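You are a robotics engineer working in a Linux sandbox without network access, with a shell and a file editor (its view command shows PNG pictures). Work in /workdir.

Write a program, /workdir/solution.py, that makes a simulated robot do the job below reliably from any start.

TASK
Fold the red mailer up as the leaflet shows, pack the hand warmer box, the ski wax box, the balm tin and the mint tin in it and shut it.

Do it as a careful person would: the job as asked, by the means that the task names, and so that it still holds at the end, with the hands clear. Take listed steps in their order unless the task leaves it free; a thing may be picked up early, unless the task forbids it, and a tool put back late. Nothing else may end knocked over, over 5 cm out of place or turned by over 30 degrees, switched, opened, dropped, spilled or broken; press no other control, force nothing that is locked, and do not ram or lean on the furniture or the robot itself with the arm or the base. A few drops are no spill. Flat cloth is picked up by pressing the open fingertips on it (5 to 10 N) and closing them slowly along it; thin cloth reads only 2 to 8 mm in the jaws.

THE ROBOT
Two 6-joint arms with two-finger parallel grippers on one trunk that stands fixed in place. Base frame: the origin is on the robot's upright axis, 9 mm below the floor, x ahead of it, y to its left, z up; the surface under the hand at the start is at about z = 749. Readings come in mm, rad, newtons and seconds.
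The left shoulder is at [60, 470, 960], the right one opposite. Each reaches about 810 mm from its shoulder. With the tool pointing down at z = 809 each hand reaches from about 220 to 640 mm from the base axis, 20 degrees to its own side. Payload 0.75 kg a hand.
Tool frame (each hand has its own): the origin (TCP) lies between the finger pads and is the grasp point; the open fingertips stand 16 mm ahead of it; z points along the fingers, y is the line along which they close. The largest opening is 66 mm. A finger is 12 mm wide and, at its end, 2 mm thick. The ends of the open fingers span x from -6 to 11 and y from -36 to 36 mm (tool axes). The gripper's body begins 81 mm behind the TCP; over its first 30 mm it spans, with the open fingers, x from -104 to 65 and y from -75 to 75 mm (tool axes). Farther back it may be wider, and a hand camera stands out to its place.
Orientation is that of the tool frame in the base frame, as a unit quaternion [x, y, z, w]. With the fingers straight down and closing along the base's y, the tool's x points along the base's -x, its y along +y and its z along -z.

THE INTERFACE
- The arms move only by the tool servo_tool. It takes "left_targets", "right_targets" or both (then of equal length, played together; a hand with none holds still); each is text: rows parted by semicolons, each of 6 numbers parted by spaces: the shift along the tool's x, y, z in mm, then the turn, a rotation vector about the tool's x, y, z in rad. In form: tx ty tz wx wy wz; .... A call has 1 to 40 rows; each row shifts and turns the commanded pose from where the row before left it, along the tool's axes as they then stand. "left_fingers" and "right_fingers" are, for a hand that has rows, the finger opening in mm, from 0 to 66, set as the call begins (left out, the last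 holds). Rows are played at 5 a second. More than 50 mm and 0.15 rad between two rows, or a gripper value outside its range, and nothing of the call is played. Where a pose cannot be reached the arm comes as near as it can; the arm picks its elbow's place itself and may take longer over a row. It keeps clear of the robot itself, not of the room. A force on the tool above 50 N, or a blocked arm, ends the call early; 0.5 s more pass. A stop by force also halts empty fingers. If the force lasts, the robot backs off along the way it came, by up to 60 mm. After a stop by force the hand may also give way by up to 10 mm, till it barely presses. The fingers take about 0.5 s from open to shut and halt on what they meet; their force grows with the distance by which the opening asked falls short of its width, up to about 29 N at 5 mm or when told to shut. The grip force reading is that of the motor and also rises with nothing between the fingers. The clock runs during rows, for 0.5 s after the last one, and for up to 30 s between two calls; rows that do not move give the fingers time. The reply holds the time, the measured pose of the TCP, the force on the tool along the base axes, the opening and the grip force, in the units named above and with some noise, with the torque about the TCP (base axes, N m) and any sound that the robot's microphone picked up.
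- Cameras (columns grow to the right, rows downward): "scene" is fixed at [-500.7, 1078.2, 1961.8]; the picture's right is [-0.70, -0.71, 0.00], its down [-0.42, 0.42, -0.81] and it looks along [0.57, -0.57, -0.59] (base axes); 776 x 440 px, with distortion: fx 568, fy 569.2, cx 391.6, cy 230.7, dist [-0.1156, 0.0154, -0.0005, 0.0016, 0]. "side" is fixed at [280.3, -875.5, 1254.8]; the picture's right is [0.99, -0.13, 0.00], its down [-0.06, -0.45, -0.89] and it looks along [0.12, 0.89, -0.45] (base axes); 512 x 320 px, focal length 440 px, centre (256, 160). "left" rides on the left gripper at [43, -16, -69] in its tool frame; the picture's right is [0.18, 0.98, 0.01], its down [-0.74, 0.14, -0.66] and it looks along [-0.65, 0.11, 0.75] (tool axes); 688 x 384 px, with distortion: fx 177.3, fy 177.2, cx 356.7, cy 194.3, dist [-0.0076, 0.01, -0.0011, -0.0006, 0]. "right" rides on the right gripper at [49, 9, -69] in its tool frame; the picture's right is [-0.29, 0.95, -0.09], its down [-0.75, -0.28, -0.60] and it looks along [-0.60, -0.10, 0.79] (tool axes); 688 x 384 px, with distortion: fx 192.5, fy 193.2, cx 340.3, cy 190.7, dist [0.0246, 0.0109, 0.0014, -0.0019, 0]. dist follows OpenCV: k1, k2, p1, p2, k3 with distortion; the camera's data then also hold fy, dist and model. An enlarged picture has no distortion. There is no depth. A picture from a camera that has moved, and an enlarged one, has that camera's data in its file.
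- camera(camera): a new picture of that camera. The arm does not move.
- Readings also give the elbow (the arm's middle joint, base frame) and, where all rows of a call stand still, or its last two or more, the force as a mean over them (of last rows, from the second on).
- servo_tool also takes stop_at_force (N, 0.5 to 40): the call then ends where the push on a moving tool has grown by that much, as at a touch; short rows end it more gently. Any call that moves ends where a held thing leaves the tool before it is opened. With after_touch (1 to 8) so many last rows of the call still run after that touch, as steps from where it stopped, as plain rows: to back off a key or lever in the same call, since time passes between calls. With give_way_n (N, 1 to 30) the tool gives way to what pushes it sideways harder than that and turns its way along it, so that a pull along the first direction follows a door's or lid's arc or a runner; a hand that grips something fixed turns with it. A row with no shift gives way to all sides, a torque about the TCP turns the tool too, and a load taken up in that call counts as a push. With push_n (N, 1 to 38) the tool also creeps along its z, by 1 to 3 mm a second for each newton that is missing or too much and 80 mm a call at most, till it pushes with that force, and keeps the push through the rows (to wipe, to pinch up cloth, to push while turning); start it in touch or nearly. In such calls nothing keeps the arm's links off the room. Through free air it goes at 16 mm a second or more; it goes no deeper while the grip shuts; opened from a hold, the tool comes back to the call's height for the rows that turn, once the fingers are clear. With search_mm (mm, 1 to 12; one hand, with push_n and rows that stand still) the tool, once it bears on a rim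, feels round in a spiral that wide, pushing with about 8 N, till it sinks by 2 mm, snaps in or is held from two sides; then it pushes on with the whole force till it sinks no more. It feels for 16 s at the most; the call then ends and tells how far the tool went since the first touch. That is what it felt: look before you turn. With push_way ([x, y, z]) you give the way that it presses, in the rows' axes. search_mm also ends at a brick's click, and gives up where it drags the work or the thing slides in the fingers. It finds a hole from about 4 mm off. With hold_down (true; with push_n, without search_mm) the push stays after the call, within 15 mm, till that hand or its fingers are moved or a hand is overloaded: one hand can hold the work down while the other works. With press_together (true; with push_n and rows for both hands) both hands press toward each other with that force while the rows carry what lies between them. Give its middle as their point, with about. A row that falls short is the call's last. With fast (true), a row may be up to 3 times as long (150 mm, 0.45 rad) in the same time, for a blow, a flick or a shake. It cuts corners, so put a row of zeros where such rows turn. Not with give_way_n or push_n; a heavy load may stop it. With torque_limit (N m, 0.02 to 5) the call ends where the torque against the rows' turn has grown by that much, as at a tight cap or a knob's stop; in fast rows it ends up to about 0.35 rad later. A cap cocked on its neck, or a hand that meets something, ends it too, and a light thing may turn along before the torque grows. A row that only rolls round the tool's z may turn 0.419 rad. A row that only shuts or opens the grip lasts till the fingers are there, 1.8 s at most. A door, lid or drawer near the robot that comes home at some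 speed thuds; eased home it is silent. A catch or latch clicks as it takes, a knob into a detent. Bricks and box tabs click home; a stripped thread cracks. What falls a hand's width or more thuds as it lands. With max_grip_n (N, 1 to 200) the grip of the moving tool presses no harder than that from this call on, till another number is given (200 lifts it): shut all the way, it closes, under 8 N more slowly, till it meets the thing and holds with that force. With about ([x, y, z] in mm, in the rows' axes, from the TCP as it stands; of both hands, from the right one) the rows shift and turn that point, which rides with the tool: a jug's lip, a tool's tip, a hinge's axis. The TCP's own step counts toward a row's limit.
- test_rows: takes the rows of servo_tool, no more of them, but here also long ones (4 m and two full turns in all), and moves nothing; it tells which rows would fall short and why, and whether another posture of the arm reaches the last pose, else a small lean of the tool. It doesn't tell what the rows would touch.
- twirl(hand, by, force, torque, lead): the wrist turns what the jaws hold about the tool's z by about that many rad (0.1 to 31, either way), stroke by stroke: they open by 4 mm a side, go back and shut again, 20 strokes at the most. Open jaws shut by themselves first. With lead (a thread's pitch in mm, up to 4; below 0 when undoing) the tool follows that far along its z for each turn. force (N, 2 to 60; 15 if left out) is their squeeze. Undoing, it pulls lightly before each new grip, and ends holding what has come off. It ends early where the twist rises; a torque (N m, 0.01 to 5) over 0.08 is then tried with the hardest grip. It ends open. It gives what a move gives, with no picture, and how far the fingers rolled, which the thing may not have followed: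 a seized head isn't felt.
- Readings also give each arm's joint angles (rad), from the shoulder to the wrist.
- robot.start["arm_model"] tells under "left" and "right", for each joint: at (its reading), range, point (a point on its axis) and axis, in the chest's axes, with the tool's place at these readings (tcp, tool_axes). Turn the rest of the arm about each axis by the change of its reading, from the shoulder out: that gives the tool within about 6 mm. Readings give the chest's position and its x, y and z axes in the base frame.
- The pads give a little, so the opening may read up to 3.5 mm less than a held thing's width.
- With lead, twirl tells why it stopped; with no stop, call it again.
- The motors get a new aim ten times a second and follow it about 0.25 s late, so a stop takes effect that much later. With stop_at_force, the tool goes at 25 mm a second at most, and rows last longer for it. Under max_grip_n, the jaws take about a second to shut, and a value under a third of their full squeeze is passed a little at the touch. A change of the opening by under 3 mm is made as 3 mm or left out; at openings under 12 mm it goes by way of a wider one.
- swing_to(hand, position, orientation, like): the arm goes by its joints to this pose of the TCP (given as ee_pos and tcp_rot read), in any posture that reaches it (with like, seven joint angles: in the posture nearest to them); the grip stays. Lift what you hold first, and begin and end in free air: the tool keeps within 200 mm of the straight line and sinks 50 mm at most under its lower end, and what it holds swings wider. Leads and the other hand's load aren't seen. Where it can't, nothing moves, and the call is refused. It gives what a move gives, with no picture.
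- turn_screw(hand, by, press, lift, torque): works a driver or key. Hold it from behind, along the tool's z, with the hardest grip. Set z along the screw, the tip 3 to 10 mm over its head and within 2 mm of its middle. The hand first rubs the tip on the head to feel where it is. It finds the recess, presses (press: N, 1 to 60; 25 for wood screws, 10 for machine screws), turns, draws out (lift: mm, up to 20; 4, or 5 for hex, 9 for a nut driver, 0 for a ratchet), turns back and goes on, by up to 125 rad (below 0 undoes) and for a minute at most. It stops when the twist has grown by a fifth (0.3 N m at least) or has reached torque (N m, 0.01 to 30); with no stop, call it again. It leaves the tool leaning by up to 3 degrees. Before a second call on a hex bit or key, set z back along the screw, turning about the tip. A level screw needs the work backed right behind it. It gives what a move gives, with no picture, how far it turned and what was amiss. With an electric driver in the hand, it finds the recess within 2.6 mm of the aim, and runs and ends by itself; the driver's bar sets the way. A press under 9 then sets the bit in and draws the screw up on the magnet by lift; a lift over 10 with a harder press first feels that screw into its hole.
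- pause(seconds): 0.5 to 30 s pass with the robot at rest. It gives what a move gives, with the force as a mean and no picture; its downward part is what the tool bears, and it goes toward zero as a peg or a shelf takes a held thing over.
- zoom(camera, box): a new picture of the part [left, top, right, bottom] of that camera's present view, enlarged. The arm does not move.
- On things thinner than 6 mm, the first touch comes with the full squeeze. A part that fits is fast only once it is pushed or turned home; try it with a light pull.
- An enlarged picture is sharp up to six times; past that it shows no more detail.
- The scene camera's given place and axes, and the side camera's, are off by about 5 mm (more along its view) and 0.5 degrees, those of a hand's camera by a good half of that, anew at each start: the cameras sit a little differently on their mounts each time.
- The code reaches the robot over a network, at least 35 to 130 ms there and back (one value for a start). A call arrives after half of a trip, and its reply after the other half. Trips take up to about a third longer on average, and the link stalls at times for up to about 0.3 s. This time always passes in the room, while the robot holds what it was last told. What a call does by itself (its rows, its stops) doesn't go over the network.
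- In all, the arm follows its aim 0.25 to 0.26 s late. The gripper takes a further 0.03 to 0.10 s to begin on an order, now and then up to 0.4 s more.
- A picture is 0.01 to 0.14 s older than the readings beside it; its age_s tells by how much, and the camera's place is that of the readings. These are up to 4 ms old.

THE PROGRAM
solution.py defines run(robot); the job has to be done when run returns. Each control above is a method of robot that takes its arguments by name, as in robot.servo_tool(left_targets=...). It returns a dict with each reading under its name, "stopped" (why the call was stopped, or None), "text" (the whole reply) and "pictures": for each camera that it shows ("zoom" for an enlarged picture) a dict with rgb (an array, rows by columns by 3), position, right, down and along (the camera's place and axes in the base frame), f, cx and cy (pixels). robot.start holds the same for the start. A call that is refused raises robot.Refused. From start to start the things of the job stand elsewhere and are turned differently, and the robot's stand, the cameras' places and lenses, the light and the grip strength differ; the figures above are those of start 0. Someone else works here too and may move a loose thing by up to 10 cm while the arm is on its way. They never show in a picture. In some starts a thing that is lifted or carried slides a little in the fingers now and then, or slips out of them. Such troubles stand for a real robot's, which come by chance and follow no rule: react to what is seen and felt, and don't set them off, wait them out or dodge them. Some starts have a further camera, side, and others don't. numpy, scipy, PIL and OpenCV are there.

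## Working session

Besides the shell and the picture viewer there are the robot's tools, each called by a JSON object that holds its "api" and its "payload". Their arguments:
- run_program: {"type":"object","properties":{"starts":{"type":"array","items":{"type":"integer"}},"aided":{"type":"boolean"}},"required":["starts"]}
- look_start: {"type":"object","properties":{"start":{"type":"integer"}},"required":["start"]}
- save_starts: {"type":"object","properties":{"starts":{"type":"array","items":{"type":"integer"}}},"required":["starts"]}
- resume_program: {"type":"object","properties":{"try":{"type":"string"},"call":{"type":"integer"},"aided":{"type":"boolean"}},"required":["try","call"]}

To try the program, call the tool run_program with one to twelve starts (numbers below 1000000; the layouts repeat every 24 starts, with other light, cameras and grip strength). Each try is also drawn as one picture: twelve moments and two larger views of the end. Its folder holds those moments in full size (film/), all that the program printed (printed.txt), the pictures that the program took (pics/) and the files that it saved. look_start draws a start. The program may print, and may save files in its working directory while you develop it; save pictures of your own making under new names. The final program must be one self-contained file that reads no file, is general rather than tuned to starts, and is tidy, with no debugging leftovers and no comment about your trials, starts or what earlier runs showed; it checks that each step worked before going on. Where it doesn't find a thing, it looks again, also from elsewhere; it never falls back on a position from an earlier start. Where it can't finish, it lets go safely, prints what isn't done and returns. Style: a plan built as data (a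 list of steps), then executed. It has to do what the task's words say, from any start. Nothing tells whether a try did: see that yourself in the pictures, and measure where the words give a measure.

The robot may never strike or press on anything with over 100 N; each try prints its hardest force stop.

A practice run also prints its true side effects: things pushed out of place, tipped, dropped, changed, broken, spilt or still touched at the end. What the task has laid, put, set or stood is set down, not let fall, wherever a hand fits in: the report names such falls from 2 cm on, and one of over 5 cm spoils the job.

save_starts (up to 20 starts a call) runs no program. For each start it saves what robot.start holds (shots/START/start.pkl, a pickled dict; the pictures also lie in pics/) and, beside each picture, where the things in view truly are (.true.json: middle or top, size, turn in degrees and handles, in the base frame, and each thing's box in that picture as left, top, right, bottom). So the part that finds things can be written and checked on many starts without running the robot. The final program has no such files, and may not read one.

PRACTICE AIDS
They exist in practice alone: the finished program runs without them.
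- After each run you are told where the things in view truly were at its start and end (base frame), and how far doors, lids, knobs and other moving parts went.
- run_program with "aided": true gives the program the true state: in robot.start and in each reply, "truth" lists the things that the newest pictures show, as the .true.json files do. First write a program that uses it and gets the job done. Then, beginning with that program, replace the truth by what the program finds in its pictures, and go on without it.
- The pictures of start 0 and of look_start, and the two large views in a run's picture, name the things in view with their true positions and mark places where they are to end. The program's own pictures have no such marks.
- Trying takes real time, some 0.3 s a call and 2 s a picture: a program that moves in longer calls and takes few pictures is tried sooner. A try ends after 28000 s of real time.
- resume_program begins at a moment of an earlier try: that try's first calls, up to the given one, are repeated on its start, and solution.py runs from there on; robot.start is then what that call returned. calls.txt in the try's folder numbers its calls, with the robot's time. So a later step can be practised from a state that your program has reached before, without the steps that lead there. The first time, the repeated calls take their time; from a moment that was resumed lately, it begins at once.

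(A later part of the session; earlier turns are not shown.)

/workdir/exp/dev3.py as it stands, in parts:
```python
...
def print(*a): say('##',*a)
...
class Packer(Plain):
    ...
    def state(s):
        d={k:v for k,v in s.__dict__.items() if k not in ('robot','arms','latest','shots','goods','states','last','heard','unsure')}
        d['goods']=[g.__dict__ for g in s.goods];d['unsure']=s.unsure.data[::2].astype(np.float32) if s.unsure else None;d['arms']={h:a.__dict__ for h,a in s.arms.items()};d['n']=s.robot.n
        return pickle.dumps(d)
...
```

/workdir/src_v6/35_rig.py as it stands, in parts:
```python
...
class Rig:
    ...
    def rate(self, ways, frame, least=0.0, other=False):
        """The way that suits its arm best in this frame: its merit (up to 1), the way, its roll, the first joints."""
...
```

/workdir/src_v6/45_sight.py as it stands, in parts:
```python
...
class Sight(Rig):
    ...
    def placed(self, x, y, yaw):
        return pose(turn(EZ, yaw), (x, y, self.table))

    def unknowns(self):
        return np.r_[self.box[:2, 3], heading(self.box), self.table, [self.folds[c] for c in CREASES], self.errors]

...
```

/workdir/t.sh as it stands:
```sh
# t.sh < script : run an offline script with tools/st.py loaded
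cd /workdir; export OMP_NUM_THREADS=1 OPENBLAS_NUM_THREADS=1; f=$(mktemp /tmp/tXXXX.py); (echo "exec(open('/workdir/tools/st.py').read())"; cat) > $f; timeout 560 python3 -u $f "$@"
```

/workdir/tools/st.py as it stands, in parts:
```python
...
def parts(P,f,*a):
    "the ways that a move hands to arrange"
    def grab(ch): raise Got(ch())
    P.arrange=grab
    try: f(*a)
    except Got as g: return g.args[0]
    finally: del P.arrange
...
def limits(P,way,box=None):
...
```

```bash
cd /workdir; ./t.sh <<'E'
for run,c in (('072_start10',646),('072_start9',760),('072_start5',700)):
  P=state(run,c);print(P.unknowns()[:4]);P.spot=lambda g:None
  for place in ((395,-25,-95),(390,-5,-97),(385,0,-92)):
    P.box=P.placed(*place)
    for g,side,under in ((P.goods[0],-1,None),(P.goods[1],1,None)):
        for y in (400,-400):
            g.pose=P.placed(400,y,-90)
            ps=parts(P,P.pack,g,side,under);print(place,side,'%.2f'%P.rate(ps[0],P.box,-2)[0],limits(P,ps[0][0]))
  break
E
```

```text
[392.  -19.8 -98.3 743.4]
(395, -25, -95) -1 0.95 l n16 r0 j1 19@15 sing 33@0 reach 48@15 | r0 j3 10@10 sing 23@0 reach 48@15
(395, -25, -95) -1 0.85 r n18 r0 j1 16@17 sing 28@0 reach 38@12 | r0 j1 16@17 j3 17@12 sing 26@0
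(395, -25, -95) 1 0.31 l n18 r0 j1 6@17 reach 12@17 sing 33@0 | r0 j1 6@17 j3 8@12 reach 12@17
(395, -25, -95) 1 0.99 r n16 r0 j1 25@15 sing 28@0 plat 40@0 | r0 j3 19@10 sing 26@0 plat 40@0
(390, -5, -97) -1 0.95 l n16 r0 j1 23@15 sing 29@0 reach 62@15 | r0 j3 10@10 sing 20@0 reach 62@15
(390, -5, -97) -1 0.63 r n18 r0 j1 11@17 reach 26@12 plat 31@0 | r0 j1 11@17 j3 17@12 reach 26@12
(390, -5, -97) 1 0.66 l n18 r0 j1 12@17 reach 27@17 sing 29@0 | r0 j3 9@12 sing 20@0 reach 27@17
(390, -5, -97) 1 0.99 r n16 r0 j1 22@15 plat 31@0 sing 32@0 | r0 j3 19@10 sing 30@0 plat 32@0
(385, 0, -92) -1 0.95 l n16 r0 j1 23@15 sing 31@0 plat 59@0 | r0 j3 11@10 sing 22@0 reach 64@10
(385, 0, -92) -1 0.69 r n18 r0 j1 13@17 reach 29@12 sing 29@0 | r0 j1 13@17 j3 16@12 sing 27@0
(385, 0, -92) 1 0.66 l n18 r0 j1 13@17 reach 28@12 sing 31@0 | r0 j3 10@12 sing 22@0 reach 28@12
(385, 0, -92) 1 0.99 r n16 r0 j1 23@15 sing 29@0 plat 40@0 | r0 j3 18@10 sing 27@0 plat 40@0
```

{"api": "run_program", "payload": {"starts": [0,5,6,9,10,12,13,14,15,17], "aided": true}}

```text
start 0: the program ran to its end; ended at 1665 s after 933 calls; force stops 0; side effects: none; picture: runs/078_start0/film.png
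truly, at the start (base frame, mm): red mailer middle [394.0, -85.0, 750.0], turned -41.0 degrees; hand warmer box middle [404.0, -317.0, 758.0], turned 100.0 degrees; red mailer inside top [396.0, -82.0, 752.0], turned -41.0 degrees; ski wax box middle [573.0, -285.0, 757.0], turned 146.0 degrees; balm tin middle [561.0, 237.0, 758.0], turned -177.0 degrees; mint tin middle [317.0, 140.0, 757.0], turned 33.0 degrees; red mailer left lid wing middle [421.0, 103.0, 750.0], turned to 0.0 degrees (shut 90.0, open 0.0); red mailer left back ear middle [361.0, 48.0, 750.0], turned to 0.0 degrees (shut 90.0, open 0.0); red mailer lid middle [499.0, 35.0, 750.0], turned to -0.0 degrees (shut 90.0, open 0.0); red mailer tuck flap middle [548.0, 92.0, 750.0], turned to -0.0 degrees (shut 90.0, open 0.0); red mailer left wall top middle [277.0, 17.0, 750.0], turned to -0.0 degrees (shut 90.0, open 0.0); red mailer left outer wall middle [301.0, -5.0, 750.0], turned to -0.0 degrees (shut 90.0, open 0.0); red mailer back wall middle [447.0, -24.0, 750.0], turned to -0.0 degrees (shut 90.0, open 0.0); red mailer left inner wall middle [253.0, 37.0, 750.0], turned to -0.0 degrees (shut 90.0, open 0.0); red mailer right front ear middle [426.0, -219.0, 750.0], turned to -0.0 degrees (shut 90.0, open 0.0); red mailer front wall middle [341.0, -146.0, 750.0], turned to 0.0 degrees (shut 90.0, open 0.0)
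truly, at the end (base frame, mm): red mailer middle [388.0, 94.0, 750.0], turned -145.0 degrees; hand warmer box middle [378.0, 88.0, 761.0], turned 118.0 degrees; red mailer inside top [391.0, 91.0, 752.0], turned -145.0 degrees; ski wax box middle [332.0, 67.0, 760.0], turned -55.0 degrees; balm tin middle [372.0, 111.0, 780.0], turned 36.0 degrees; mint tin middle [332.0, 76.0, 777.0], turned -59.0 degrees; red mailer left front ear middle [446.0, 170.0, 778.0], turned to 89.4 degrees (shut 90.0, open 0.0); red mailer front wall middle [359.0, 137.0, 779.0], turned to 89.3 degrees (shut 90.0, open 0.0); red mailer tuck flap middle [361.0, 134.0, 778.0], turned to 88.0 degrees (shut 90.0, open 0.0); red mailer left wall top middle [462.0, 146.0, 808.0], turned to 95.0 degrees (shut 90.0, open 0.0); red mailer left lid wing middle [457.0, 140.0, 785.0], turned to 87.7 degrees (shut 90.0, open 0.0); red mailer left outer wall middle [465.0, 147.0, 780.0], turned to 89.6 degrees (shut 90.0, open 0.0); red mailer left inner wall middle [460.0, 144.0, 780.0], turned to 85.4 degrees (shut 90.0, open 0.0); red mailer lid middle [389.0, 94.0, 806.0], turned to 91.5 degrees (shut 90.0, open 0.0); red mailer left back ear middle [479.0, 122.0, 778.0], turned to 89.5 degrees (shut 90.0, open 0.0); red mailer right front ear middle [297.0, 67.0, 778.0], turned to 89.4 degrees (shut 90.0, open 0.0)
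truly, parts that move: red mailer left lid wing turns from 90 (shut) to 0 (open) degrees: 0 at the start, 0 to 110.9 on the way, 87.7 at the end; red mailer left back ear turns from 90 (shut) to 0 (open) degrees: 0 at the start, -1.4 to 131.9 on the way, 89.5 at the end; red mailer lid turns from 90 (shut) to 0 (open) degrees: -0 at the start, -0.6 to 91.5 on the way, 91.5 at the end; red mailer tuck flap turns from 90 (shut) to 0 (open) degrees: -0 at the start, -0.4 to 122.5 on the way, 88 at the end; red mailer left wall top turns from 90 (shut) to 0 (open) degrees: -0 at the start, -0 to 102.6 on the way, 95 at the end; red mailer left outer wall turns from 90 (shut) to 0 (open) degrees: -0 at the start, -0 to 90.4 on the way, 89.6 at the end; red mailer back wall turns from 90 (shut) to 0 (open) degrees: -0 at the start, -0.2 to 135.9 on the way, 91.1 at the end; red mailer left inner wall turns from 90 (shut) to 0 (open) degrees: -0 at the start, -0 to 107.1 on the way, 85.4 at the end

start 5: the program ran to its end; ended at 1733 s after 992 calls; force stops 0; side effects: none; picture: runs/078_start5/film.png
truly, at the start (base frame, mm): red mailer middle [324.0, 19.0, 746.0], turned -79.0 degrees; hand warmer box middle [589.0, -208.0, 752.0], turned -122.0 degrees; red mailer inside top [328.0, 20.0, 747.0], turned -79.0 degrees; ski wax box middle [378.0, 308.0, 753.0], turned -149.0 degrees; balm tin middle [228.0, 253.0, 753.0], turned 87.0 degrees; mint tin middle [310.0, -273.0, 752.0], turned 116.0 degrees; red mailer right wall top middle [353.0, -133.0, 746.0], turned to -0.0 degrees (shut 90.0, open 0.0); red mailer right outer wall middle [347.0, -101.0, 746.0], turned to -0.0 degrees (shut 90.0, open 0.0); red mailer right inner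 wall middle [359.0, -164.0, 746.0], turned to -0.0 degrees (shut 90.0, open 0.0); red mailer right front ear middle [267.0, -106.0, 746.0], turned to -0.0 degrees (shut 90.0, open 0.0); red mailer right back ear middle [423.0, -76.0, 746.0], turned to 0.0 degrees (shut 90.0, open 0.0); red mailer front wall middle [245.0, 4.0, 746.0], turned to 0.0 degrees (shut 90.0, open 0.0); red mailer left wall top middle [295.0, 171.0, 746.0], turned to -0.0 degrees (shut 90.0, open 0.0); red mailer left outer wall middle [301.0, 140.0, 746.0], turned to -0.0 degrees (shut 90.0, open 0.0); red mailer left inner wall middle [289.0, 202.0, 746.0], turned to -0.0 degrees (shut 90.0, open 0.0); red mailer left back ear middle [381.0, 144.0, 746.0], turned to 0.0 degrees (shut 90.0, open 0.0)
truly, at the end (base frame, mm): red mailer middle [393.0, -69.0, 839.0], turned 130.0 degrees; hand warmer box middle [378.0, -56.0, 823.0], turned 40.0 degrees; red mailer inside top [389.0, -71.0, 839.0], turned 130.0 degrees; ski wax box middle [383.0, -62.0, 776.0], turned 40.0 degrees; balm tin middle [347.0, -52.0, 819.0], turned -151.0 degrees; mint tin middle [380.0, -42.0, 777.0], turned -140.0 degrees; red mailer left back ear middle [354.0, -67.0, 929.0], turned to 89.5 degrees (shut 90.0, open 0.0); red mailer back wall middle [335.0, -80.0, 839.0], turned to 90.9 degrees (shut 90.0, open 0.0); red mailer left outer wall middle [375.0, -47.0, 933.0], turned to 89.6 degrees (shut 90.0, open 0.0); red mailer left inner wall middle [374.0, -47.0, 926.0], turned to 90.2 degrees (shut 90.0, open 0.0); red mailer left lid wing middle [370.0, -44.0, 922.0], turned to 87.8 degrees (shut 90.0, open 0.0); leaflet middle [682.0, 356.0, 877.0], turned -65.0 degrees; red mailer left wall top middle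 [356.0, -25.0, 930.0], turned to 90.2 degrees (shut 90.0, open 0.0); red mailer left front ear middle [398.0, -30.0, 929.0], turned to 89.4 degrees (shut 90.0, open 0.0); red mailer lid middle [357.0, -27.0, 839.0], turned to 91.4 degrees (shut 90.0, open 0.0); red mailer right back ear middle [353.0, -66.0, 749.0], turned to 89.5 degrees (shut 90.0, open 0.0)
truly, parts that move: red mailer right wall top turns from 90 (shut) to 0 (open) degrees: -0 at the start, -0 to 102 on the way, 90.5 at the end; red mailer right outer wall turns from 90 (shut) to 0 (open) degrees: -0 at the start, -0 to 90.4 on the way, 89.5 at the end; red mailer right inner wall turns from 90 (shut) to 0 (open) degrees: -0 at the start, -0 to 110.5 on the way, 88.8 at the end; red mailer right front ear turns from 90 (shut) to 0 (open) degrees: -0 at the start, -22.7 to 156.4 on the way, 89.4 at the end; red mailer right back ear turns from 90 (shut) to 0 (open) degrees: 0 at the start, -0.9 to 131.9 on the way, 89.5 at the end; red mailer front wall turns from 90 (shut) to 0 (open) degrees: 0 at the start, 0 to 146.3 on the way, 89.4 at the end; red mailer left wall top turns from 90 (shut) to 0 (open) degrees: -0 at the start, -0.1 to 99.6 on the way, 90.2 at the end; red mailer left outer wall turns from 90 (shut) to 0 (open) degrees: -0 at the start, -3.5 to 90.4 on the way, 89.6 at the end

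start 6: the program ran to its end; ended at 1614 s after 937 calls; force stops 0; side effects: none; picture: runs/078_start6/film.png
truly, at the start (base frame, mm): red mailer middle [402.0, 118.0, 742.0], turned -84.0 degrees; hand warmer box middle [440.0, 470.0, 750.0], turned -103.0 degrees; red mailer inside top [406.0, 118.0, 744.0], turned -84.0 degrees; ski wax box middle [520.0, -150.0, 750.0], turned 126.0 degrees; balm tin middle [271.0, 324.0, 751.0], turned 32.0 degrees; mint tin middle [338.0, -217.0, 750.0], turned -149.0 degrees; red mailer right front ear middle [336.0, -3.0, 742.0], turned to -0.0 degrees (shut 90.0, open 0.0); red mailer right wall top middle [419.0, -36.0, 742.0], turned to -0.0 degrees (shut 90.0, open 0.0); red mailer right outer wall middle [415.0, -4.0, 742.0], turned to -0.0 degrees (shut 90.0, open 0.0); red mailer right inner wall middle [423.0, -67.0, 742.0], turned to -0.0 degrees (shut 90.0, open 0.0); red mailer left inner wall middle [381.0, 303.0, 742.0], turned to -0.0 degrees (shut 90.0, open 0.0); red mailer left wall top middle [384.0, 272.0, 742.0], turned to -0.0 degrees (shut 90.0, open 0.0); red mailer front wall middle [322.0, 109.0, 742.0], turned to 0.0 degrees (shut 90.0, open 0.0); red mailer left outer wall middle [388.0, 240.0, 742.0], turned to -0.0 degrees (shut 90.0, open 0.0); red mailer left front ear middle [311.0, 221.0, 742.0], turned to -0.0 degrees (shut 90.0, open 0.0); red mailer left back ear middle [468.0, 238.0, 742.0], turned to 0.0 degrees (shut 90.0, open 0.0)
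truly, at the end (base frame, mm): red mailer middle [510.0, 356.0, 743.0], turned -82.0 degrees; hand warmer box middle [510.0, 366.0, 753.0], turned -179.0 degrees; red mailer inside top [514.0, 356.0, 744.0], turned -82.0 degrees; ski wax box middle [514.0, 297.0, 753.0], turned 12.0 degrees; balm tin middle [490.0, 340.0, 772.0], turned -167.0 degrees; mint tin middle [502.0, 295.0, 770.0], turned 11.0 degrees; red mailer left wall top middle [498.0, 445.0, 800.0], turned to 95.0 degrees (shut 90.0, open 0.0); red mailer left front ear middle [469.0, 441.0, 770.0], turned to 89.4 degrees (shut 90.0, open 0.0); red mailer front wall middle [459.0, 349.0, 771.0], turned to 89.3 degrees (shut 90.0, open 0.0); red mailer tuck flap middle [462.0, 349.0, 771.0], turned to 88.2 degrees (shut 90.0, open 0.0); red mailer lid middle [511.0, 356.0, 798.0], turned to 91.4 degrees (shut 90.0, open 0.0); red mailer left lid wing middle [500.0, 438.0, 777.0], turned to 87.7 degrees (shut 90.0, open 0.0); red mailer left inner wall middle [498.0, 442.0, 772.0], turned to 85.5 degrees (shut 90.0, open 0.0); red mailer left outer wall middle [497.0, 448.0, 772.0], turned to 89.6 degrees (shut 90.0, open 0.0); red mailer left back ear middle [526.0, 449.0, 770.0], turned to 89.5 degrees (shut 90.0, open 0.0); red mailer right wall top middle [523.0, 267.0, 800.0], turned to 91.8 degrees (shut 90.0, open 0.0)
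truly, parts that move: red mailer right front ear turns from 90 (shut) to 0 (open) degrees: -0 at the start, -20.1 to 148.2 on the way, 89.4 at the end; red mailer right wall top turns from 90 (shut) to 0 (open) degrees: -0 at the start, -0 to 99.2 on the way, 91.8 at the end; red mailer right outer wall turns from 90 (shut) to 0 (open) degrees: -0 at the start, -0 to 90.4 on the way, 89.6 at the end; red mailer right inner wall turns from 90 (shut) to 0 (open) degrees: -0 at the start, -0 to 108.3 on the way, 88.6 at the end; red mailer left inner wall turns from 90 (shut) to 0 (open) degrees: -0 at the start, -0 to 108.7 on the way, 85.5 at the end; red mailer left wall top turns from 90 (shut) to 0 (open) degrees: -0 at the start, -0 to 99.5 on the way, 95 at the end; red mailer front wall turns from 90 (shut) to 0 (open) degrees: 0 at the start, -0.3 to 145.3 on the way, 89.3 at the end; red mailer left outer wall turns from 90 (shut) to 0 (open) degrees: -0 at the start, -1.8 to 90.4 on the way, 89.6 at the end

start 9: the program ran to its end; ended at 1729 s after 992 calls; force stops 0; side effects: none; picture: runs/078_start9/film.png
truly, at the start (base frame, mm): red mailer middle [499.0, -24.0, 733.0], turned 81.0 degrees; hand warmer box middle [447.0, -326.0, 740.0], turned 77.0 degrees; red mailer inside top [495.0, -23.0, 735.0], turned 81.0 degrees; ski wax box middle [258.0, 153.0, 740.0], turned 45.0 degrees; balm tin middle [313.0, -269.0, 741.0], turned -78.0 degrees; mint tin middle [420.0, 214.0, 740.0], turned 170.0 degrees; red mailer left back ear middle [403.0, -122.0, 733.0], turned to 0.0 degrees (shut 90.0, open 0.0); red mailer left inner wall middle [469.0, -208.0, 733.0], turned to -0.0 degrees (shut 90.0, open 0.0); red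 mailer left wall top middle [474.0, -177.0, 733.0], turned to -0.0 degrees (shut 90.0, open 0.0); red mailer left lid wing middle [325.0, -100.0, 733.0], turned to 0.0 degrees (shut 90.0, open 0.0); red mailer left outer wall middle [479.0, -145.0, 733.0], turned to -0.0 degrees (shut 90.0, open 0.0); red mailer tuck flap middle [267.0, 13.0, 733.0], turned to -0.0 degrees (shut 90.0, open 0.0); red mailer right lid wing middle [357.0, 103.0, 733.0], turned to 0.0 degrees (shut 90.0, open 0.0); red mailer lid middle [341.0, 1.0, 733.0], turned to -0.0 degrees (shut 90.0, open 0.0); red mailer right back ear middle [438.0, 100.0, 733.0], turned to 0.0 degrees (shut 90.0, open 0.0); red mailer back wall middle [419.0, -11.0, 733.0], turned to -0.0 degrees (shut 90.0, open 0.0)
truly, at the end (base frame, mm): red mailer middle [446.0, 103.0, 733.0], turned 159.0 degrees; hand warmer box middle [435.0, 104.0, 743.0], turned 71.0 degrees; red mailer inside top [444.0, 99.0, 735.0], turned 159.0 degrees; ski wax box middle [389.0, 119.0, 743.0], turned -111.0 degrees; balm tin middle [436.0, 104.0, 761.0], turned 26.0 degrees; mint tin middle [388.0, 112.0, 760.0], turned 69.0 degrees; red mailer right front ear middle [372.0, 162.0, 761.0], turned to 89.4 degrees (shut 90.0, open 0.0); red mailer right wall top middle [361.0, 135.0, 791.0], turned to 89.7 degrees (shut 90.0, open 0.0); red mailer right outer wall middle [358.0, 136.0, 762.0], turned to 89.6 degrees (shut 90.0, open 0.0); red mailer right lid wing middle [368.0, 131.0, 768.0], turned to 87.7 degrees (shut 90.0, open 0.0); red mailer right inner wall middle [364.0, 133.0, 763.0], turned to 90.8 degrees (shut 90.0, open 0.0); red mailer front wall middle [464.0, 151.0, 762.0], turned to 89.3 degrees (shut 90.0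, open 0.0); red mailer tuck flap middle [463.0, 148.0, 762.0], turned to 88.2 degrees (shut 90.0, open 0.0); red mailer right back ear middle [351.0, 108.0, 760.0], turned to 89.5 degrees (shut 90.0, open 0.0); red mailer lid middle [445.0, 102.0, 789.0], turned to 91.3 degrees (shut 90.0, open 0.0); leaflet middle [713.0, 360.0, 864.0], turned -69.0 degrees
truly, parts that move: red mailer left back ear turns from 90 (shut) to 0 (open) degrees: 0 at the start, -1.3 to 131.2 on the way, 89.5 at the end; red mailer left inner wall turns from 90 (shut) to 0 (open) degrees: -0 at the start, -0 to 99 on the way, 91.1 at the end; red mailer left wall top turns from 90 (shut) to 0 (open) degrees: -0 at the start, -0 to 99.5 on the way, 89.4 at the end; red mailer left lid wing turns from 90 (shut) to 0 (open) degrees: 0 at the start, 0 to 111.6 on the way, 87.7 at the end; red mailer left outer wall turns from 90 (shut) to 0 (open) degrees: -0 at the start, -0.1 to 90.4 on the way, 89.6 at the end; red mailer tuck flap turns from 90 (shut) to 0 (open) degrees: -0 at the start, -0 to 119.1 on the way, 88.2 at the end; red mailer right lid wing turns from 90 (shut) to 0 (open) degrees: 0 at the start, 0 to 111 on the way, 87.7 at the end; red mailer lid turns from 90 (shut) to 0 (open) degrees: -0 at the start, -2.7 to 91.5 on the way, 91.3 at the end

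start 10: the program ran to its end; ended at 1538 s after 872 calls; force stops 0; side effects: none; picture: runs/078_start10/film.png
truly, at the start (base frame, mm): red mailer middle [364.0, -8.0, 745.0], turned -80.0 degrees; hand warmer box middle [419.0, 312.0, 752.0], turned -8.0 degrees; red mailer inside top [368.0, -7.0, 746.0], turned -80.0 degrees; ski wax box middle [263.0, -281.0, 752.0], turned -171.0 degrees; balm tin middle [536.0, -197.0, 752.0], turned 129.0 degrees; mint tin middle [465.0, 210.0, 752.0], turned 79.0 degrees; red mailer right inner wall middle [397.0, -191.0, 745.0], turned to -0.0 degrees (shut 90.0, open 0.0); red mailer right wall top middle [392.0, -160.0, 745.0], turned to -0.0 degrees (shut 90.0, open 0.0); red mailer left inner wall middle [330.0, 175.0, 745.0], turned to -0.0 degrees (shut 90.0, open 0.0); red mailer left back ear middle [421.0, 117.0, 745.0], turned to 0.0 degrees (shut 90.0, open 0.0); red mailer right outer wall middle [386.0, -128.0, 745.0], turned to -0.0 degrees (shut 90.0, open 0.0); red mailer left wall top middle [336.0, 145.0, 745.0], turned to -0.0 degrees (shut 90.0, open 0.0); red mailer left lid wing middle [502.0, 122.0, 745.0], turned to 0.0 degrees (shut 90.0, open 0.0); red mailer right front ear middle [306.0, -133.0, 745.0], turned to -0.0 degrees (shut 90.0, open 0.0); red mailer left outer wall middle [341.0, 113.0, 745.0], turned to -0.0 degrees (shut 90.0, open 0.0); red mailer right back ear middle [462.0, -104.0, 745.0], turned to 0.0 degrees (shut 90.0, open 0.0)
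truly, at the end (base frame, mm): red mailer middle [417.0, -28.0, 745.0], turned -99.0 degrees; hand warmer box middle [426.0, -1.0, 755.0], turned -9.0 degrees; red mailer inside top [421.0, -28.0, 746.0], turned -99.0 degrees; ski wax box middle [422.0, -62.0, 755.0], turned 171.0 degrees; balm tin middle [425.0, -2.0, 773.0], turned 27.0 degrees; mint tin middle [417.0, -63.0, 773.0], turned -8.0 degrees; red mailer right wall top middle [403.0, -117.0, 803.0], turned to 91.9 degrees (shut 90.0, open 0.0); red mailer right outer wall middle [402.0, -120.0, 774.0], turned to 89.5 degrees (shut 90.0, open 0.0); red mailer right front ear middle [374.0, -112.0, 773.0], turned to 89.4 degrees (shut 90.0, open 0.0); red mailer right inner wall middle [403.0, -113.0, 774.0], turned to 87.4 degrees (shut 90.0, open 0.0); red mailer right lid wing middle [405.0, -109.0, 779.0], turned to 88.9 degrees (shut 90.0, open 0.0); red mailer right back ear middle [431.0, -121.0, 772.0], turned to 89.4 degrees (shut 90.0, open 0.0); red mailer left wall top middle [431.0, 61.0, 803.0], turned to 87.6 degrees (shut 90.0, open 0.0); red mailer left front ear middle [402.0, 66.0, 773.0], turned to 89.4 degrees (shut 90.0, open 0.0); red mailer left outer wall middle [432.0, 65.0, 774.0], turned to 89.5 degrees (shut 90.0, open 0.0); red mailer left inner wall middle [431.0, 58.0, 775.0], turned to 91.7 degrees (shut 90.0, open 0.0)
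truly, parts that move: red mailer right inner wall turns from 90 (shut) to 0 (open) degrees: -0 at the start, -0 to 108.7 on the way, 87.4 at the end; red mailer right wall top turns from 90 (shut) to 0 (open) degrees: -0 at the start, -0 to 99.1 on the way, 91.9 at the end; red mailer left inner wall turns from 90 (shut) to 0 (open) degrees: -0 at the start, -0 to 109.9 on the way, 91.7 at the end; red mailer left back ear turns from 90 (shut) to 0 (open) degrees: 0 at the start, -1.4 to 129.9 on the way, 89.4 at the end; red mailer right outer wall turns from 90 (shut) to 0 (open) degrees: -0 at the start, -0.6 to 90.4 on the way, 89.5 at the end; red mailer left wall top turns from 90 (shut) to 0 (open) degrees: -0 at the start, -0 to 99.6 on the way, 87.6 at the end; red mailer left lid wing turns from 90 (shut) to 0 (open) degrees: 0 at the start, 0 to 111.2 on the way, 88.9 at the end; red mailer right front ear turns from 90 (shut) to 0 (open) degrees: -0 at the start, -22.4 to 146 on the way, 89.4 at the end

start 12: the program ran to its end; ended at 1553 s after 887 calls; force stops 0; side effects: none; picture: runs/078_start12/film.png
truly, at the start (base frame, mm): red mailer middle [401.0, -147.0, 750.0], turned -100.0 degrees; hand warmer box middle [398.0, -443.0, 756.0], turned -63.0 degrees; red mailer inside top [405.0, -148.0, 751.0], turned -100.0 degrees; ski wax box middle [585.0, 220.0, 757.0], turned -52.0 degrees; balm tin middle [539.0, 124.0, 757.0], turned -98.0 degrees; mint tin middle [489.0, -369.0, 756.0], turned 67.0 degrees; red mailer left front ear middle [344.0, -23.0, 750.0], turned to -0.0 degrees (shut 90.0, open 0.0); red mailer left wall top middle [430.0, 5.0, 750.0], turned to -0.0 degrees (shut 90.0, open 0.0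); red mailer left inner wall middle [435.0, 36.0, 750.0], turned to -0.0 degrees (shut 90.0, open 0.0); red mailer left outer wall middle [424.0, -27.0, 750.0], turned to -0.0 degrees (shut 90.0, open 0.0); red mailer right front ear middle [303.0, -244.0, 750.0], turned to -0.0 degrees (shut 90.0, open 0.0); red mailer right outer wall middle [379.0, -268.0, 750.0], turned to -0.0 degrees (shut 90.0, open 0.0); red mailer front wall middle [323.0, -133.0, 750.0], turned to 0.0 degrees (shut 90.0, open 0.0); red mailer right wall top middle [373.0, -300.0, 750.0], turned to -0.0 degrees (shut 90.0, open 0.0); red mailer right inner wall middle [368.0, -331.0, 750.0], turned to -0.0 degrees (shut 90.0, open 0.0); red mailer right back ear middle [459.0, -272.0, 750.0], turned to 0.0 degrees (shut 90.0, open 0.0)
truly, at the end (base frame, mm): red mailer middle [642.0, 226.0, 750.0], turned -74.0 degrees; hand warmer box middle [639.0, 209.0, 759.0], turned 16.0 degrees; red mailer inside top [646.0, 227.0, 751.0], turned -74.0 degrees; ski wax box middle [651.0, 165.0, 760.0], turned 16.0 degrees; balm tin middle [624.0, 203.0, 777.0], turned -159.0 degrees; mint tin middle [642.0, 163.0, 777.0], turned -165.0 degrees; red mailer left front ear middle [589.0, 305.0, 777.0], turned to 89.4 degrees (shut 90.0, open 0.0); red mailer left wall top middle [618.0, 313.0, 807.0], turned to 95.0 degrees (shut 90.0, open 0.0); red mailer left outer wall middle [617.0, 316.0, 779.0], turned to 89.6 degrees (shut 90.0, open 0.0); red mailer left lid wing middle [621.0, 307.0, 784.0], turned to 87.7 degrees (shut 90.0, open 0.0); red mailer left inner wall middle [619.0, 310.0, 779.0], turned to 85.4 degrees (shut 90.0, open 0.0); red mailer left back ear middle [645.0, 321.0,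 777.0], turned to 89.5 degrees (shut 90.0, open 0.0); red mailer front wall middle [592.0, 212.0, 778.0], turned to 89.3 degrees (shut 90.0, open 0.0); red mailer tuck flap middle [595.0, 213.0, 778.0], turned to 88.1 degrees (shut 90.0, open 0.0); red mailer lid middle [642.0, 227.0, 805.0], turned to 91.4 degrees (shut 90.0, open 0.0)
truly, parts that move: red mailer left front ear turns from 90 (shut) to 0 (open) degrees: -0 at the start, -18.4 to 146.4 on the way, 89.4 at the end; red mailer left wall top turns from 90 (shut) to 0 (open) degrees: -0 at the start, -0 to 100.9 on the way, 95 at the end; red mailer left inner wall turns from 90 (shut) to 0 (open) degrees: -0 at the start, -0 to 110.2 on the way, 85.4 at the end; red mailer left outer wall turns from 90 (shut) to 0 (open) degrees: -0 at the start, -0 to 90.4 on the way, 89.6 at the end; red mailer right front ear turns from 90 (shut) to 0 (open) degrees: -0 at the start, -20.1 to 145.8 on the way, 89.4 at the end; red mailer right outer wall turns from 90 (shut) to 0 (open) degrees: -0 at the start, -0 to 90.4 on the way, 89.6 at the end; red mailer front wall turns from 90 (shut) to 0 (open) degrees: 0 at the start, 0 to 145.2 on the way, 89.3 at the end; red mailer right wall top turns from 90 (shut) to 0 (open) degrees: -0 at the start, -0.1 to 99.8 on the way, 88.3 at the end

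start 13: the program ran to its end; ended at 1798 s after 1014 calls; force stops 0; side effects: none; picture: runs/078_start13/film.png
truly, at the start (base frame, mm): red mailer middle [399.0, 8.0, 745.0], turned 43.0 degrees; hand warmer box middle [297.0, -314.0, 752.0], turned 112.0 degrees; red mailer inside top [396.0, 11.0, 747.0], turned 43.0 degrees; ski wax box middle [517.0, -161.0, 753.0], turned 125.0 degrees; balm tin middle [326.0, 296.0, 753.0], turned -17.0 degrees; mint tin middle [264.0, 383.0, 753.0], turned -67.0 degrees; red mailer lid middle [290.0, 125.0, 745.0], turned to -0.0 degrees (shut 90.0, open 0.0); red mailer right lid wing middle [365.0, 195.0, 745.0], turned to 0.0 degrees (shut 90.0, open 0.0); red mailer back wall middle [344.0, 67.0, 745.0], turned to -0.0 degrees (shut 90.0, open 0.0); red mailer tuck flap middle [238.0, 179.0, 745.0], turned to -0.0 degrees (shut 90.0, open 0.0); red mailer right back ear middle [427.0, 143.0, 745.0], turned to 0.0 degrees (shut 90.0, open 0.0); red mailer left lid wing middle [214.0, 54.0, 745.0], turned to 0.0 degrees (shut 90.0, open 0.0); red mailer left back ear middle [263.0, -11.0, 745.0], turned to 0.0 degrees (shut 90.0, open 0.0); red mailer right outer wall middle [488.0, 92.0, 745.0], turned to -0.0 degrees (shut 90.0, open 0.0); red mailer left front ear middle [371.0, -126.0, 745.0], turned to -0.0 degrees (shut 90.0, open 0.0); red mailer left wall top middle [286.0, -98.0, 745.0], turned to -0.0 degrees (shut 90.0, open 0.0)
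truly, at the end (base frame, mm): red mailer middle [361.0, -85.0, 838.0], turned 91.0 degrees; hand warmer box middle [360.0, -75.0, 835.0], turned -179.0 degrees; red mailer inside top [357.0, -84.0, 838.0], turned 91.0 degrees; ski wax box middle [352.0, -73.0, 777.0], turned -179.0 degrees; balm tin middle [336.0, -51.0, 822.0], turned -160.0 degrees; mint tin middle [346.0, -54.0, 778.0], turned 1.0 degrees; leaflet middle [609.0, 425.0, 876.0], turned -60.0 degrees; red mailer left back ear middle [333.0, -59.0, 929.0], turned to 89.5 degrees (shut 90.0, open 0.0); red mailer left outer wall middle [361.0, -57.0, 932.0], turned to 89.6 degrees (shut 90.0, open 0.0); red mailer left inner wall middle [361.0, -57.0, 926.0], turned to 86.2 degrees (shut 90.0, open 0.0); red mailer left front ear middle [390.0, -58.0, 929.0], turned to 89.4 degrees (shut 90.0, open 0.0); red mailer left lid wing middle [360.0, -51.0, 922.0], turned to 87.9 degrees (shut 90.0, open 0.0); red mailer back wall middle [310.0, -57.0, 839.0], turned to 90.8 degrees (shut 90.0, open 0.0); red mailer left wall top middle [361.0, -28.0, 929.0], turned to 94.1 degrees (shut 90.0, open 0.0); red mailer tuck flap middle [410.0, -56.0, 839.0], turned to 88.1 degrees (shut 90.0, open 0.0); red mailer front wall middle [413.0, -56.0, 839.0], turned to 89.4 degrees (shut 90.0, open 0.0)
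truly, parts that move: red mailer lid turns from 90 (shut) to 0 (open) degrees: -0 at the start, -1.5 to 91.5 on the way, 91.5 at the end; red mailer right lid wing turns from 90 (shut) to 0 (open) degrees: 0 at the start, 0 to 110.9 on the way, 88.7 at the end; red mailer back wall turns from 90 (shut) to 0 (open) degrees: -0 at the start, -0.2 to 136 on the way, 90.8 at the end; red mailer tuck flap turns from 90 (shut) to 0 (open) degrees: -0 at the start, -0 to 115.3 on the way, 88.1 at the end; red mailer right back ear turns from 90 (shut) to 0 (open) degrees: 0 at the start, -2.2 to 139.4 on the way, 89.4 at the end; red mailer left lid wing turns from 90 (shut) to 0 (open) degrees: 0 at the start, 0 to 110.6 on the way, 87.9 at the end; red mailer left back ear turns from 90 (shut) to 0 (open) degrees: 0 at the start, -1.3 to 131 on the way, 89.5 at the end; red mailer right outer wall turns from 90 (shut) to 0 (open) degrees: -0 at the start, -0 to 90.4 on the way, 89.5 at the end

start 14: the program ran to its end; ended at 1554 s after 867 calls; force stops 0; side effects: none; picture: runs/078_start14/film.png
truly, at the start (base frame, mm): red mailer middle [357.0, 6.0, 735.0], turned -93.0 degrees; hand warmer box middle [453.0, -316.0, 741.0], turned -24.0 degrees; red mailer inside top [361.0, 6.0, 736.0], turned -93.0 degrees; ski wax box middle [340.0, -300.0, 742.0], turned 87.0 degrees; balm tin middle [326.0, 293.0, 742.0], turned -116.0 degrees; mint tin middle [445.0, 304.0, 742.0], turned -64.0 degrees; red mailer left wall top middle [364.0, 161.0, 735.0], turned to -0.0 degrees (shut 90.0, open 0.0); red mailer left outer wall middle [363.0, 128.0, 735.0], turned to -0.0 degrees (shut 90.0, open 0.0); red mailer left inner wall middle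 [366.0, 192.0, 735.0], turned to -0.0 degrees (shut 90.0, open 0.0); red mailer left back ear middle [441.0, 115.0, 735.0], turned to 0.0 degrees (shut 90.0, open 0.0); red mailer left front ear middle [283.0, 122.0, 735.0], turned to -0.0 degrees (shut 90.0, open 0.0); red mailer left lid wing middle [521.0, 102.0, 735.0], turned to 0.0 degrees (shut 90.0, open 0.0); red mailer back wall middle [438.0, 2.0, 735.0], turned to -0.0 degrees (shut 90.0, open 0.0); red mailer front wall middle [277.0, 10.0, 735.0], turned to 0.0 degrees (shut 90.0, open 0.0); red mailer lid middle [516.0, -1.0, 735.0], turned to -0.0 degrees (shut 90.0, open 0.0); red mailer right front ear middle [273.0, -103.0, 735.0], turned to -0.0 degrees (shut 90.0, open 0.0)
truly, at the end (base frame, mm): red mailer middle [449.0, -36.0, 735.0], turned -92.0 degrees; hand warmer box middle [459.0, -7.0, 744.0], turned 178.0 degrees; red mailer inside top [453.0, -36.0, 736.0], turned -92.0 degrees; ski wax box middle [457.0, -69.0, 745.0], turned 176.0 degrees; balm tin middle [455.0, -4.0, 761.0], turned -90.0 degrees; mint tin middle [453.0, -70.0, 763.0], turned -2.0 degrees; red mailer right wall top middle [446.0, -126.0, 793.0], turned to 91.2 degrees (shut 90.0, open 0.0); red mailer right front ear middle [416.0, -125.0, 763.0], turned to 89.4 degrees (shut 90.0, open 0.0); red mailer right outer wall middle [446.0, -129.0, 764.0], turned to 89.5 degrees (shut 90.0, open 0.0); red mailer right inner wall middle [446.0, -122.0, 764.0], turned to 88.1 degrees (shut 90.0, open 0.0); red mailer right lid wing middle [447.0, -118.0, 769.0], turned to 88.9 degrees (shut 90.0, open 0.0); red mailer right back ear middle [474.0, -127.0, 762.0], turned to 89.4 degrees (shut 90.0, open 0.0); red mailer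 left wall top middle [452.0, 55.0, 793.0], turned to 88.0 degrees (shut 90.0, open 0.0); red mailer left front ear middle [422.0, 55.0, 763.0], turned to 89.4 degrees (shut 90.0, open 0.0); red mailer left outer wall middle [452.0, 58.0, 764.0], turned to 89.5 degrees (shut 90.0, open 0.0); red mailer left inner wall middle [452.0, 51.0, 765.0], turned to 91.3 degrees (shut 90.0, open 0.0)
truly, parts that move: red mailer left wall top turns from 90 (shut) to 0 (open) degrees: -0 at the start, -0 to 99.8 on the way, 88 at the end; red mailer left outer wall turns from 90 (shut) to 0 (open) degrees: -0 at the start, -0 to 90.4 on the way, 89.5 at the end; red mailer left inner wall turns from 90 (shut) to 0 (open) degrees: -0 at the start, -0 to 103.8 on the way, 91.3 at the end; red mailer left back ear turns from 90 (shut) to 0 (open) degrees: 0 at the start, -1.3 to 130.6 on the way, 89.4 at the end; red mailer left front ear turns from 90 (shut) to 0 (open) degrees: -0 at the start, -21.1 to 146.9 on the way, 89.4 at the end; red mailer left lid wing turns from 90 (shut) to 0 (open) degrees: 0 at the start, 0 to 110 on the way, 88.9 at the end; red mailer back wall turns from 90 (shut) to 0 (open) degrees: -0 at the start, -0.1 to 136.1 on the way, 91.2 at the end; red mailer front wall turns from 90 (shut) to 0 (open) degrees: 0 at the start, -0.2 to 145.4 on the way, 89.3 at the end

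start 15: the program ran to its end; ended at 1619 s after 923 calls; force stops 0; side effects: none; picture: runs/078_start15/film.png
truly, at the start (base frame, mm): red mailer middle [325.0, -63.0, 736.0], turned -113.0 degrees; hand warmer box middle [367.0, -431.0, 743.0], turned -36.0 degrees; red mailer inside top [328.0, -64.0, 737.0], turned -113.0 degrees; ski wax box middle [307.0, 280.0, 744.0], turned -142.0 degrees; balm tin middle [231.0, 129.0, 743.0], turned 82.0 degrees; mint tin middle [435.0, -314.0, 742.0], turned 136.0 degrees; red mailer left wall top middle [387.0, 79.0, 736.0], turned to -0.0 degrees (shut 90.0, open 0.0); red mailer left outer wall middle [374.0, 50.0, 736.0], turned to -0.0 degrees (shut 90.0, open 0.0); red mailer left front ear middle [297.0, 72.0, 736.0], turned to -0.0 degrees (shut 90.0, open 0.0); red mailer left inner wall middle [399.0, 108.0, 736.0], turned to -0.0 degrees (shut 90.0, open 0.0); red mailer left back ear middle [442.0, 9.0, 736.0], turned to 0.0 degrees (shut 90.0, open 0.0); red mailer right back ear middle [353.0, -197.0, 736.0], turned to 0.0 degrees (shut 90.0, open 0.0); red mailer right lid wing middle [430.0, -221.0, 736.0], turned to 0.0 degrees (shut 90.0, open 0.0); red mailer front wall middle [251.0, -31.0, 736.0], turned to 0.0 degrees (shut 90.0, open 0.0); red mailer right outer wall middle [276.0, -175.0, 736.0], turned to -0.0 degrees (shut 90.0, open 0.0); red mailer right wall top middle [263.0, -205.0, 736.0], turned to -0.0 degrees (shut 90.0, open 0.0)
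truly, at the end (base frame, mm): red mailer middle [462.0, 262.0, 736.0], turned -71.0 degrees; hand warmer box middle [457.0, 267.0, 746.0], turned 19.0 degrees; red mailer inside top [466.0, 263.0, 738.0], turned -71.0 degrees; ski wax box middle [477.0, 204.0, 747.0], turned -161.0 degrees; balm tin middle [445.0, 247.0, 763.0], turned 139.0 degrees; mint tin middle [467.0, 200.0, 765.0], turned 19.0 degrees; red mailer left wall top middle [432.0, 347.0, 794.0], turned to 95.0 degrees (shut 90.0, open 0.0); red mailer left front ear middle [405.0, 337.0, 764.0], turned to 89.4 degrees (shut 90.0, open 0.0); red mailer left lid wing middle [436.0, 340.0, 771.0], turned to 87.7 degrees (shut 90.0, open 0.0); red mailer left outer wall middle [431.0, 350.0, 765.0], turned to 89.6 degrees (shut 90.0, open 0.0); red mailer left inner wall middle [433.0, 344.0, 765.0], turned to 85.5 degrees (shut 90.0, open 0.0); red mailer left back ear middle [459.0, 356.0, 763.0], turned to 89.5 degrees (shut 90.0, open 0.0); red mailer lid middle [463.0, 262.0, 792.0], turned to 91.0 degrees (shut 90.0, open 0.0); red mailer front wall middle [413.0, 244.0, 765.0], turned to 89.1 degrees (shut 90.0, open 0.0); red mailer tuck flap middle [416.0, 245.0, 764.0], turned to 88.6 degrees (shut 90.0, open 0.0); red mailer back wall middle [510.0, 279.0, 765.0], turned to 91.3 degrees (shut 90.0, open 0.0)
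truly, parts that move: red mailer left wall top turns from 90 (shut) to 0 (open) degrees: -0 at the start, -0 to 99.6 on the way, 95 at the end; red mailer left outer wall turns from 90 (shut) to 0 (open) degrees: -0 at the start, -0.2 to 90.4 on the way, 89.6 at the end; red mailer left front ear turns from 90 (shut) to 0 (open) degrees: -0 at the start, -22.2 to 152.7 on the way, 89.4 at the end; red mailer left inner wall turns from 90 (shut) to 0 (open) degrees: -0 at the start, -0 to 108.6 on the way, 85.5 at the end; red mailer left back ear turns from 90 (shut) to 0 (open) degrees: 0 at the start, -1.2 to 123.8 on the way, 89.5 at the end; red mailer right back ear turns from 90 (shut) to 0 (open) degrees: 0 at the start, -3.3 to 132.4 on the way, 89.5 at the end; red mailer right lid wing turns from 90 (shut) to 0 (open) degrees: 0 at the start, 0 to 110.2 on the way, 87.7 at the end; red mailer front wall turns from 90 (shut) to 0 (open) degrees: 0 at the start, 0 to 145.7 on the way, 89.1 at the end

start 17: the program ran to its end; ended at 1834 s after 1003 calls; force stops 0; side effects: none; picture: runs/078_start17/film.png
truly, at the start (base frame, mm): red mailer middle [439.0, -74.0, 734.0], turned 72.0 degrees; hand warmer box middle [593.0, -220.0, 741.0], turned 1.0 degrees; red mailer inside top [435.0, -73.0, 736.0], turned 72.0 degrees; ski wax box middle [282.0, 259.0, 741.0], turned 1.0 degrees; balm tin middle [476.0, 229.0, 741.0], turned 48.0 degrees; mint tin middle [459.0, -424.0, 742.0], turned -70.0 degrees; red mailer left wall top middle [392.0, -222.0, 734.0], turned to -0.0 degrees (shut 90.0, open 0.0); red mailer left inner wall middle [382.0, -252.0, 734.0], turned to -0.0 degrees (shut 90.0, open 0.0); red mailer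 left outer wall middle [402.0, -191.0, 734.0], turned to -0.0 degrees (shut 90.0, open 0.0); red mailer left back ear middle [329.0, -157.0, 734.0], turned to 0.0 degrees (shut 90.0, open 0.0); red mailer right back ear middle [398.0, 57.0, 734.0], turned to 0.0 degrees (shut 90.0, open 0.0); red mailer right lid wing middle [318.0, 73.0, 734.0], turned to 0.0 degrees (shut 90.0, open 0.0); red mailer left front ear middle [480.0, -205.0, 734.0], turned to -0.0 degrees (shut 90.0, open 0.0); red mailer right inner wall middle [496.0, 103.0, 734.0], turned to -0.0 degrees (shut 90.0, open 0.0); red mailer right wall top middle [486.0, 73.0, 734.0], turned to -0.0 degrees (shut 90.0, open 0.0); red mailer left lid wing middle [255.0, -124.0, 734.0], turned to 0.0 degrees (shut 90.0, open 0.0)
truly, at the end (base frame, mm): red mailer middle [578.0, 147.0, 734.0], turned -74.0 degrees; hand warmer box middle [576.0, 175.0, 744.0], turned -164.0 degrees; red mailer inside top [582.0, 148.0, 736.0], turned -74.0 degrees; ski wax box middle [593.0, 121.0, 744.0], turned 16.0 degrees; balm tin middle [568.0, 206.0, 757.0], turned 23.0 degrees; mint tin middle [594.0, 133.0, 762.0], turned 21.0 degrees; red mailer left wall top middle [552.0, 233.0, 792.0], turned to 95.0 degrees (shut 90.0, open 0.0); red mailer left front ear middle [524.0, 225.0, 762.0], turned to 89.4 degrees (shut 90.0, open 0.0); red mailer left outer wall middle [551.0, 237.0, 764.0], turned to 89.6 degrees (shut 90.0, open 0.0); red mailer left inner wall middle [553.0, 230.0, 764.0], turned to 85.4 degrees (shut 90.0, open 0.0); red mailer left lid wing middle [555.0, 227.0, 769.0], turned to 87.7 degrees (shut 90.0, open 0.0); red mailer left back ear middle [579.0, 241.0, 761.0], turned to 89.5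 degrees (shut 90.0, open 0.0); red mailer front wall middle [528.0, 132.0, 763.0], turned to 89.3 degrees (shut 90.0, open 0.0); red mailer tuck flap middle [531.0, 133.0, 762.0], turned to 88.1 degrees (shut 90.0, open 0.0); red mailer lid middle [578.0, 147.0, 790.0], turned to 91.5 degrees (shut 90.0, open 0.0); leaflet middle [694.0, 287.0, 865.0], turned -73.0 degrees
truly, parts that move: red mailer left wall top turns from 90 (shut) to 0 (open) degrees: -0 at the start, -0.1 to 102.2 on the way, 95 at the end; red mailer left inner wall turns from 90 (shut) to 0 (open) degrees: -0 at the start, -0 to 109.2 on the way, 85.4 at the end; red mailer left outer wall turns from 90 (shut) to 0 (open) degrees: -0 at the start, -2.6 to 90.4 on the way, 89.6 at the end; red mailer left back ear turns from 90 (shut) to 0 (open) degrees: 0 at the start, -0.3 to 132.8 on the way, 89.5 at the end; red mailer right back ear turns from 90 (shut) to 0 (open) degrees: 0 at the start, -1.2 to 132.1 on the way, 89.4 at the end; red mailer right lid wing turns from 90 (shut) to 0 (open) degrees: 0 at the start, 0 to 110 on the way, 88.9 at the end; red mailer left front ear turns from 90 (shut) to 0 (open) degrees: -0 at the start, -21.1 to 150 on the way, 89.4 at the end; red mailer right inner wall turns from 90 (shut) to 0 (open) degrees: -0 at the start, -0 to 108.9 on the way, 89.8 at the end
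```

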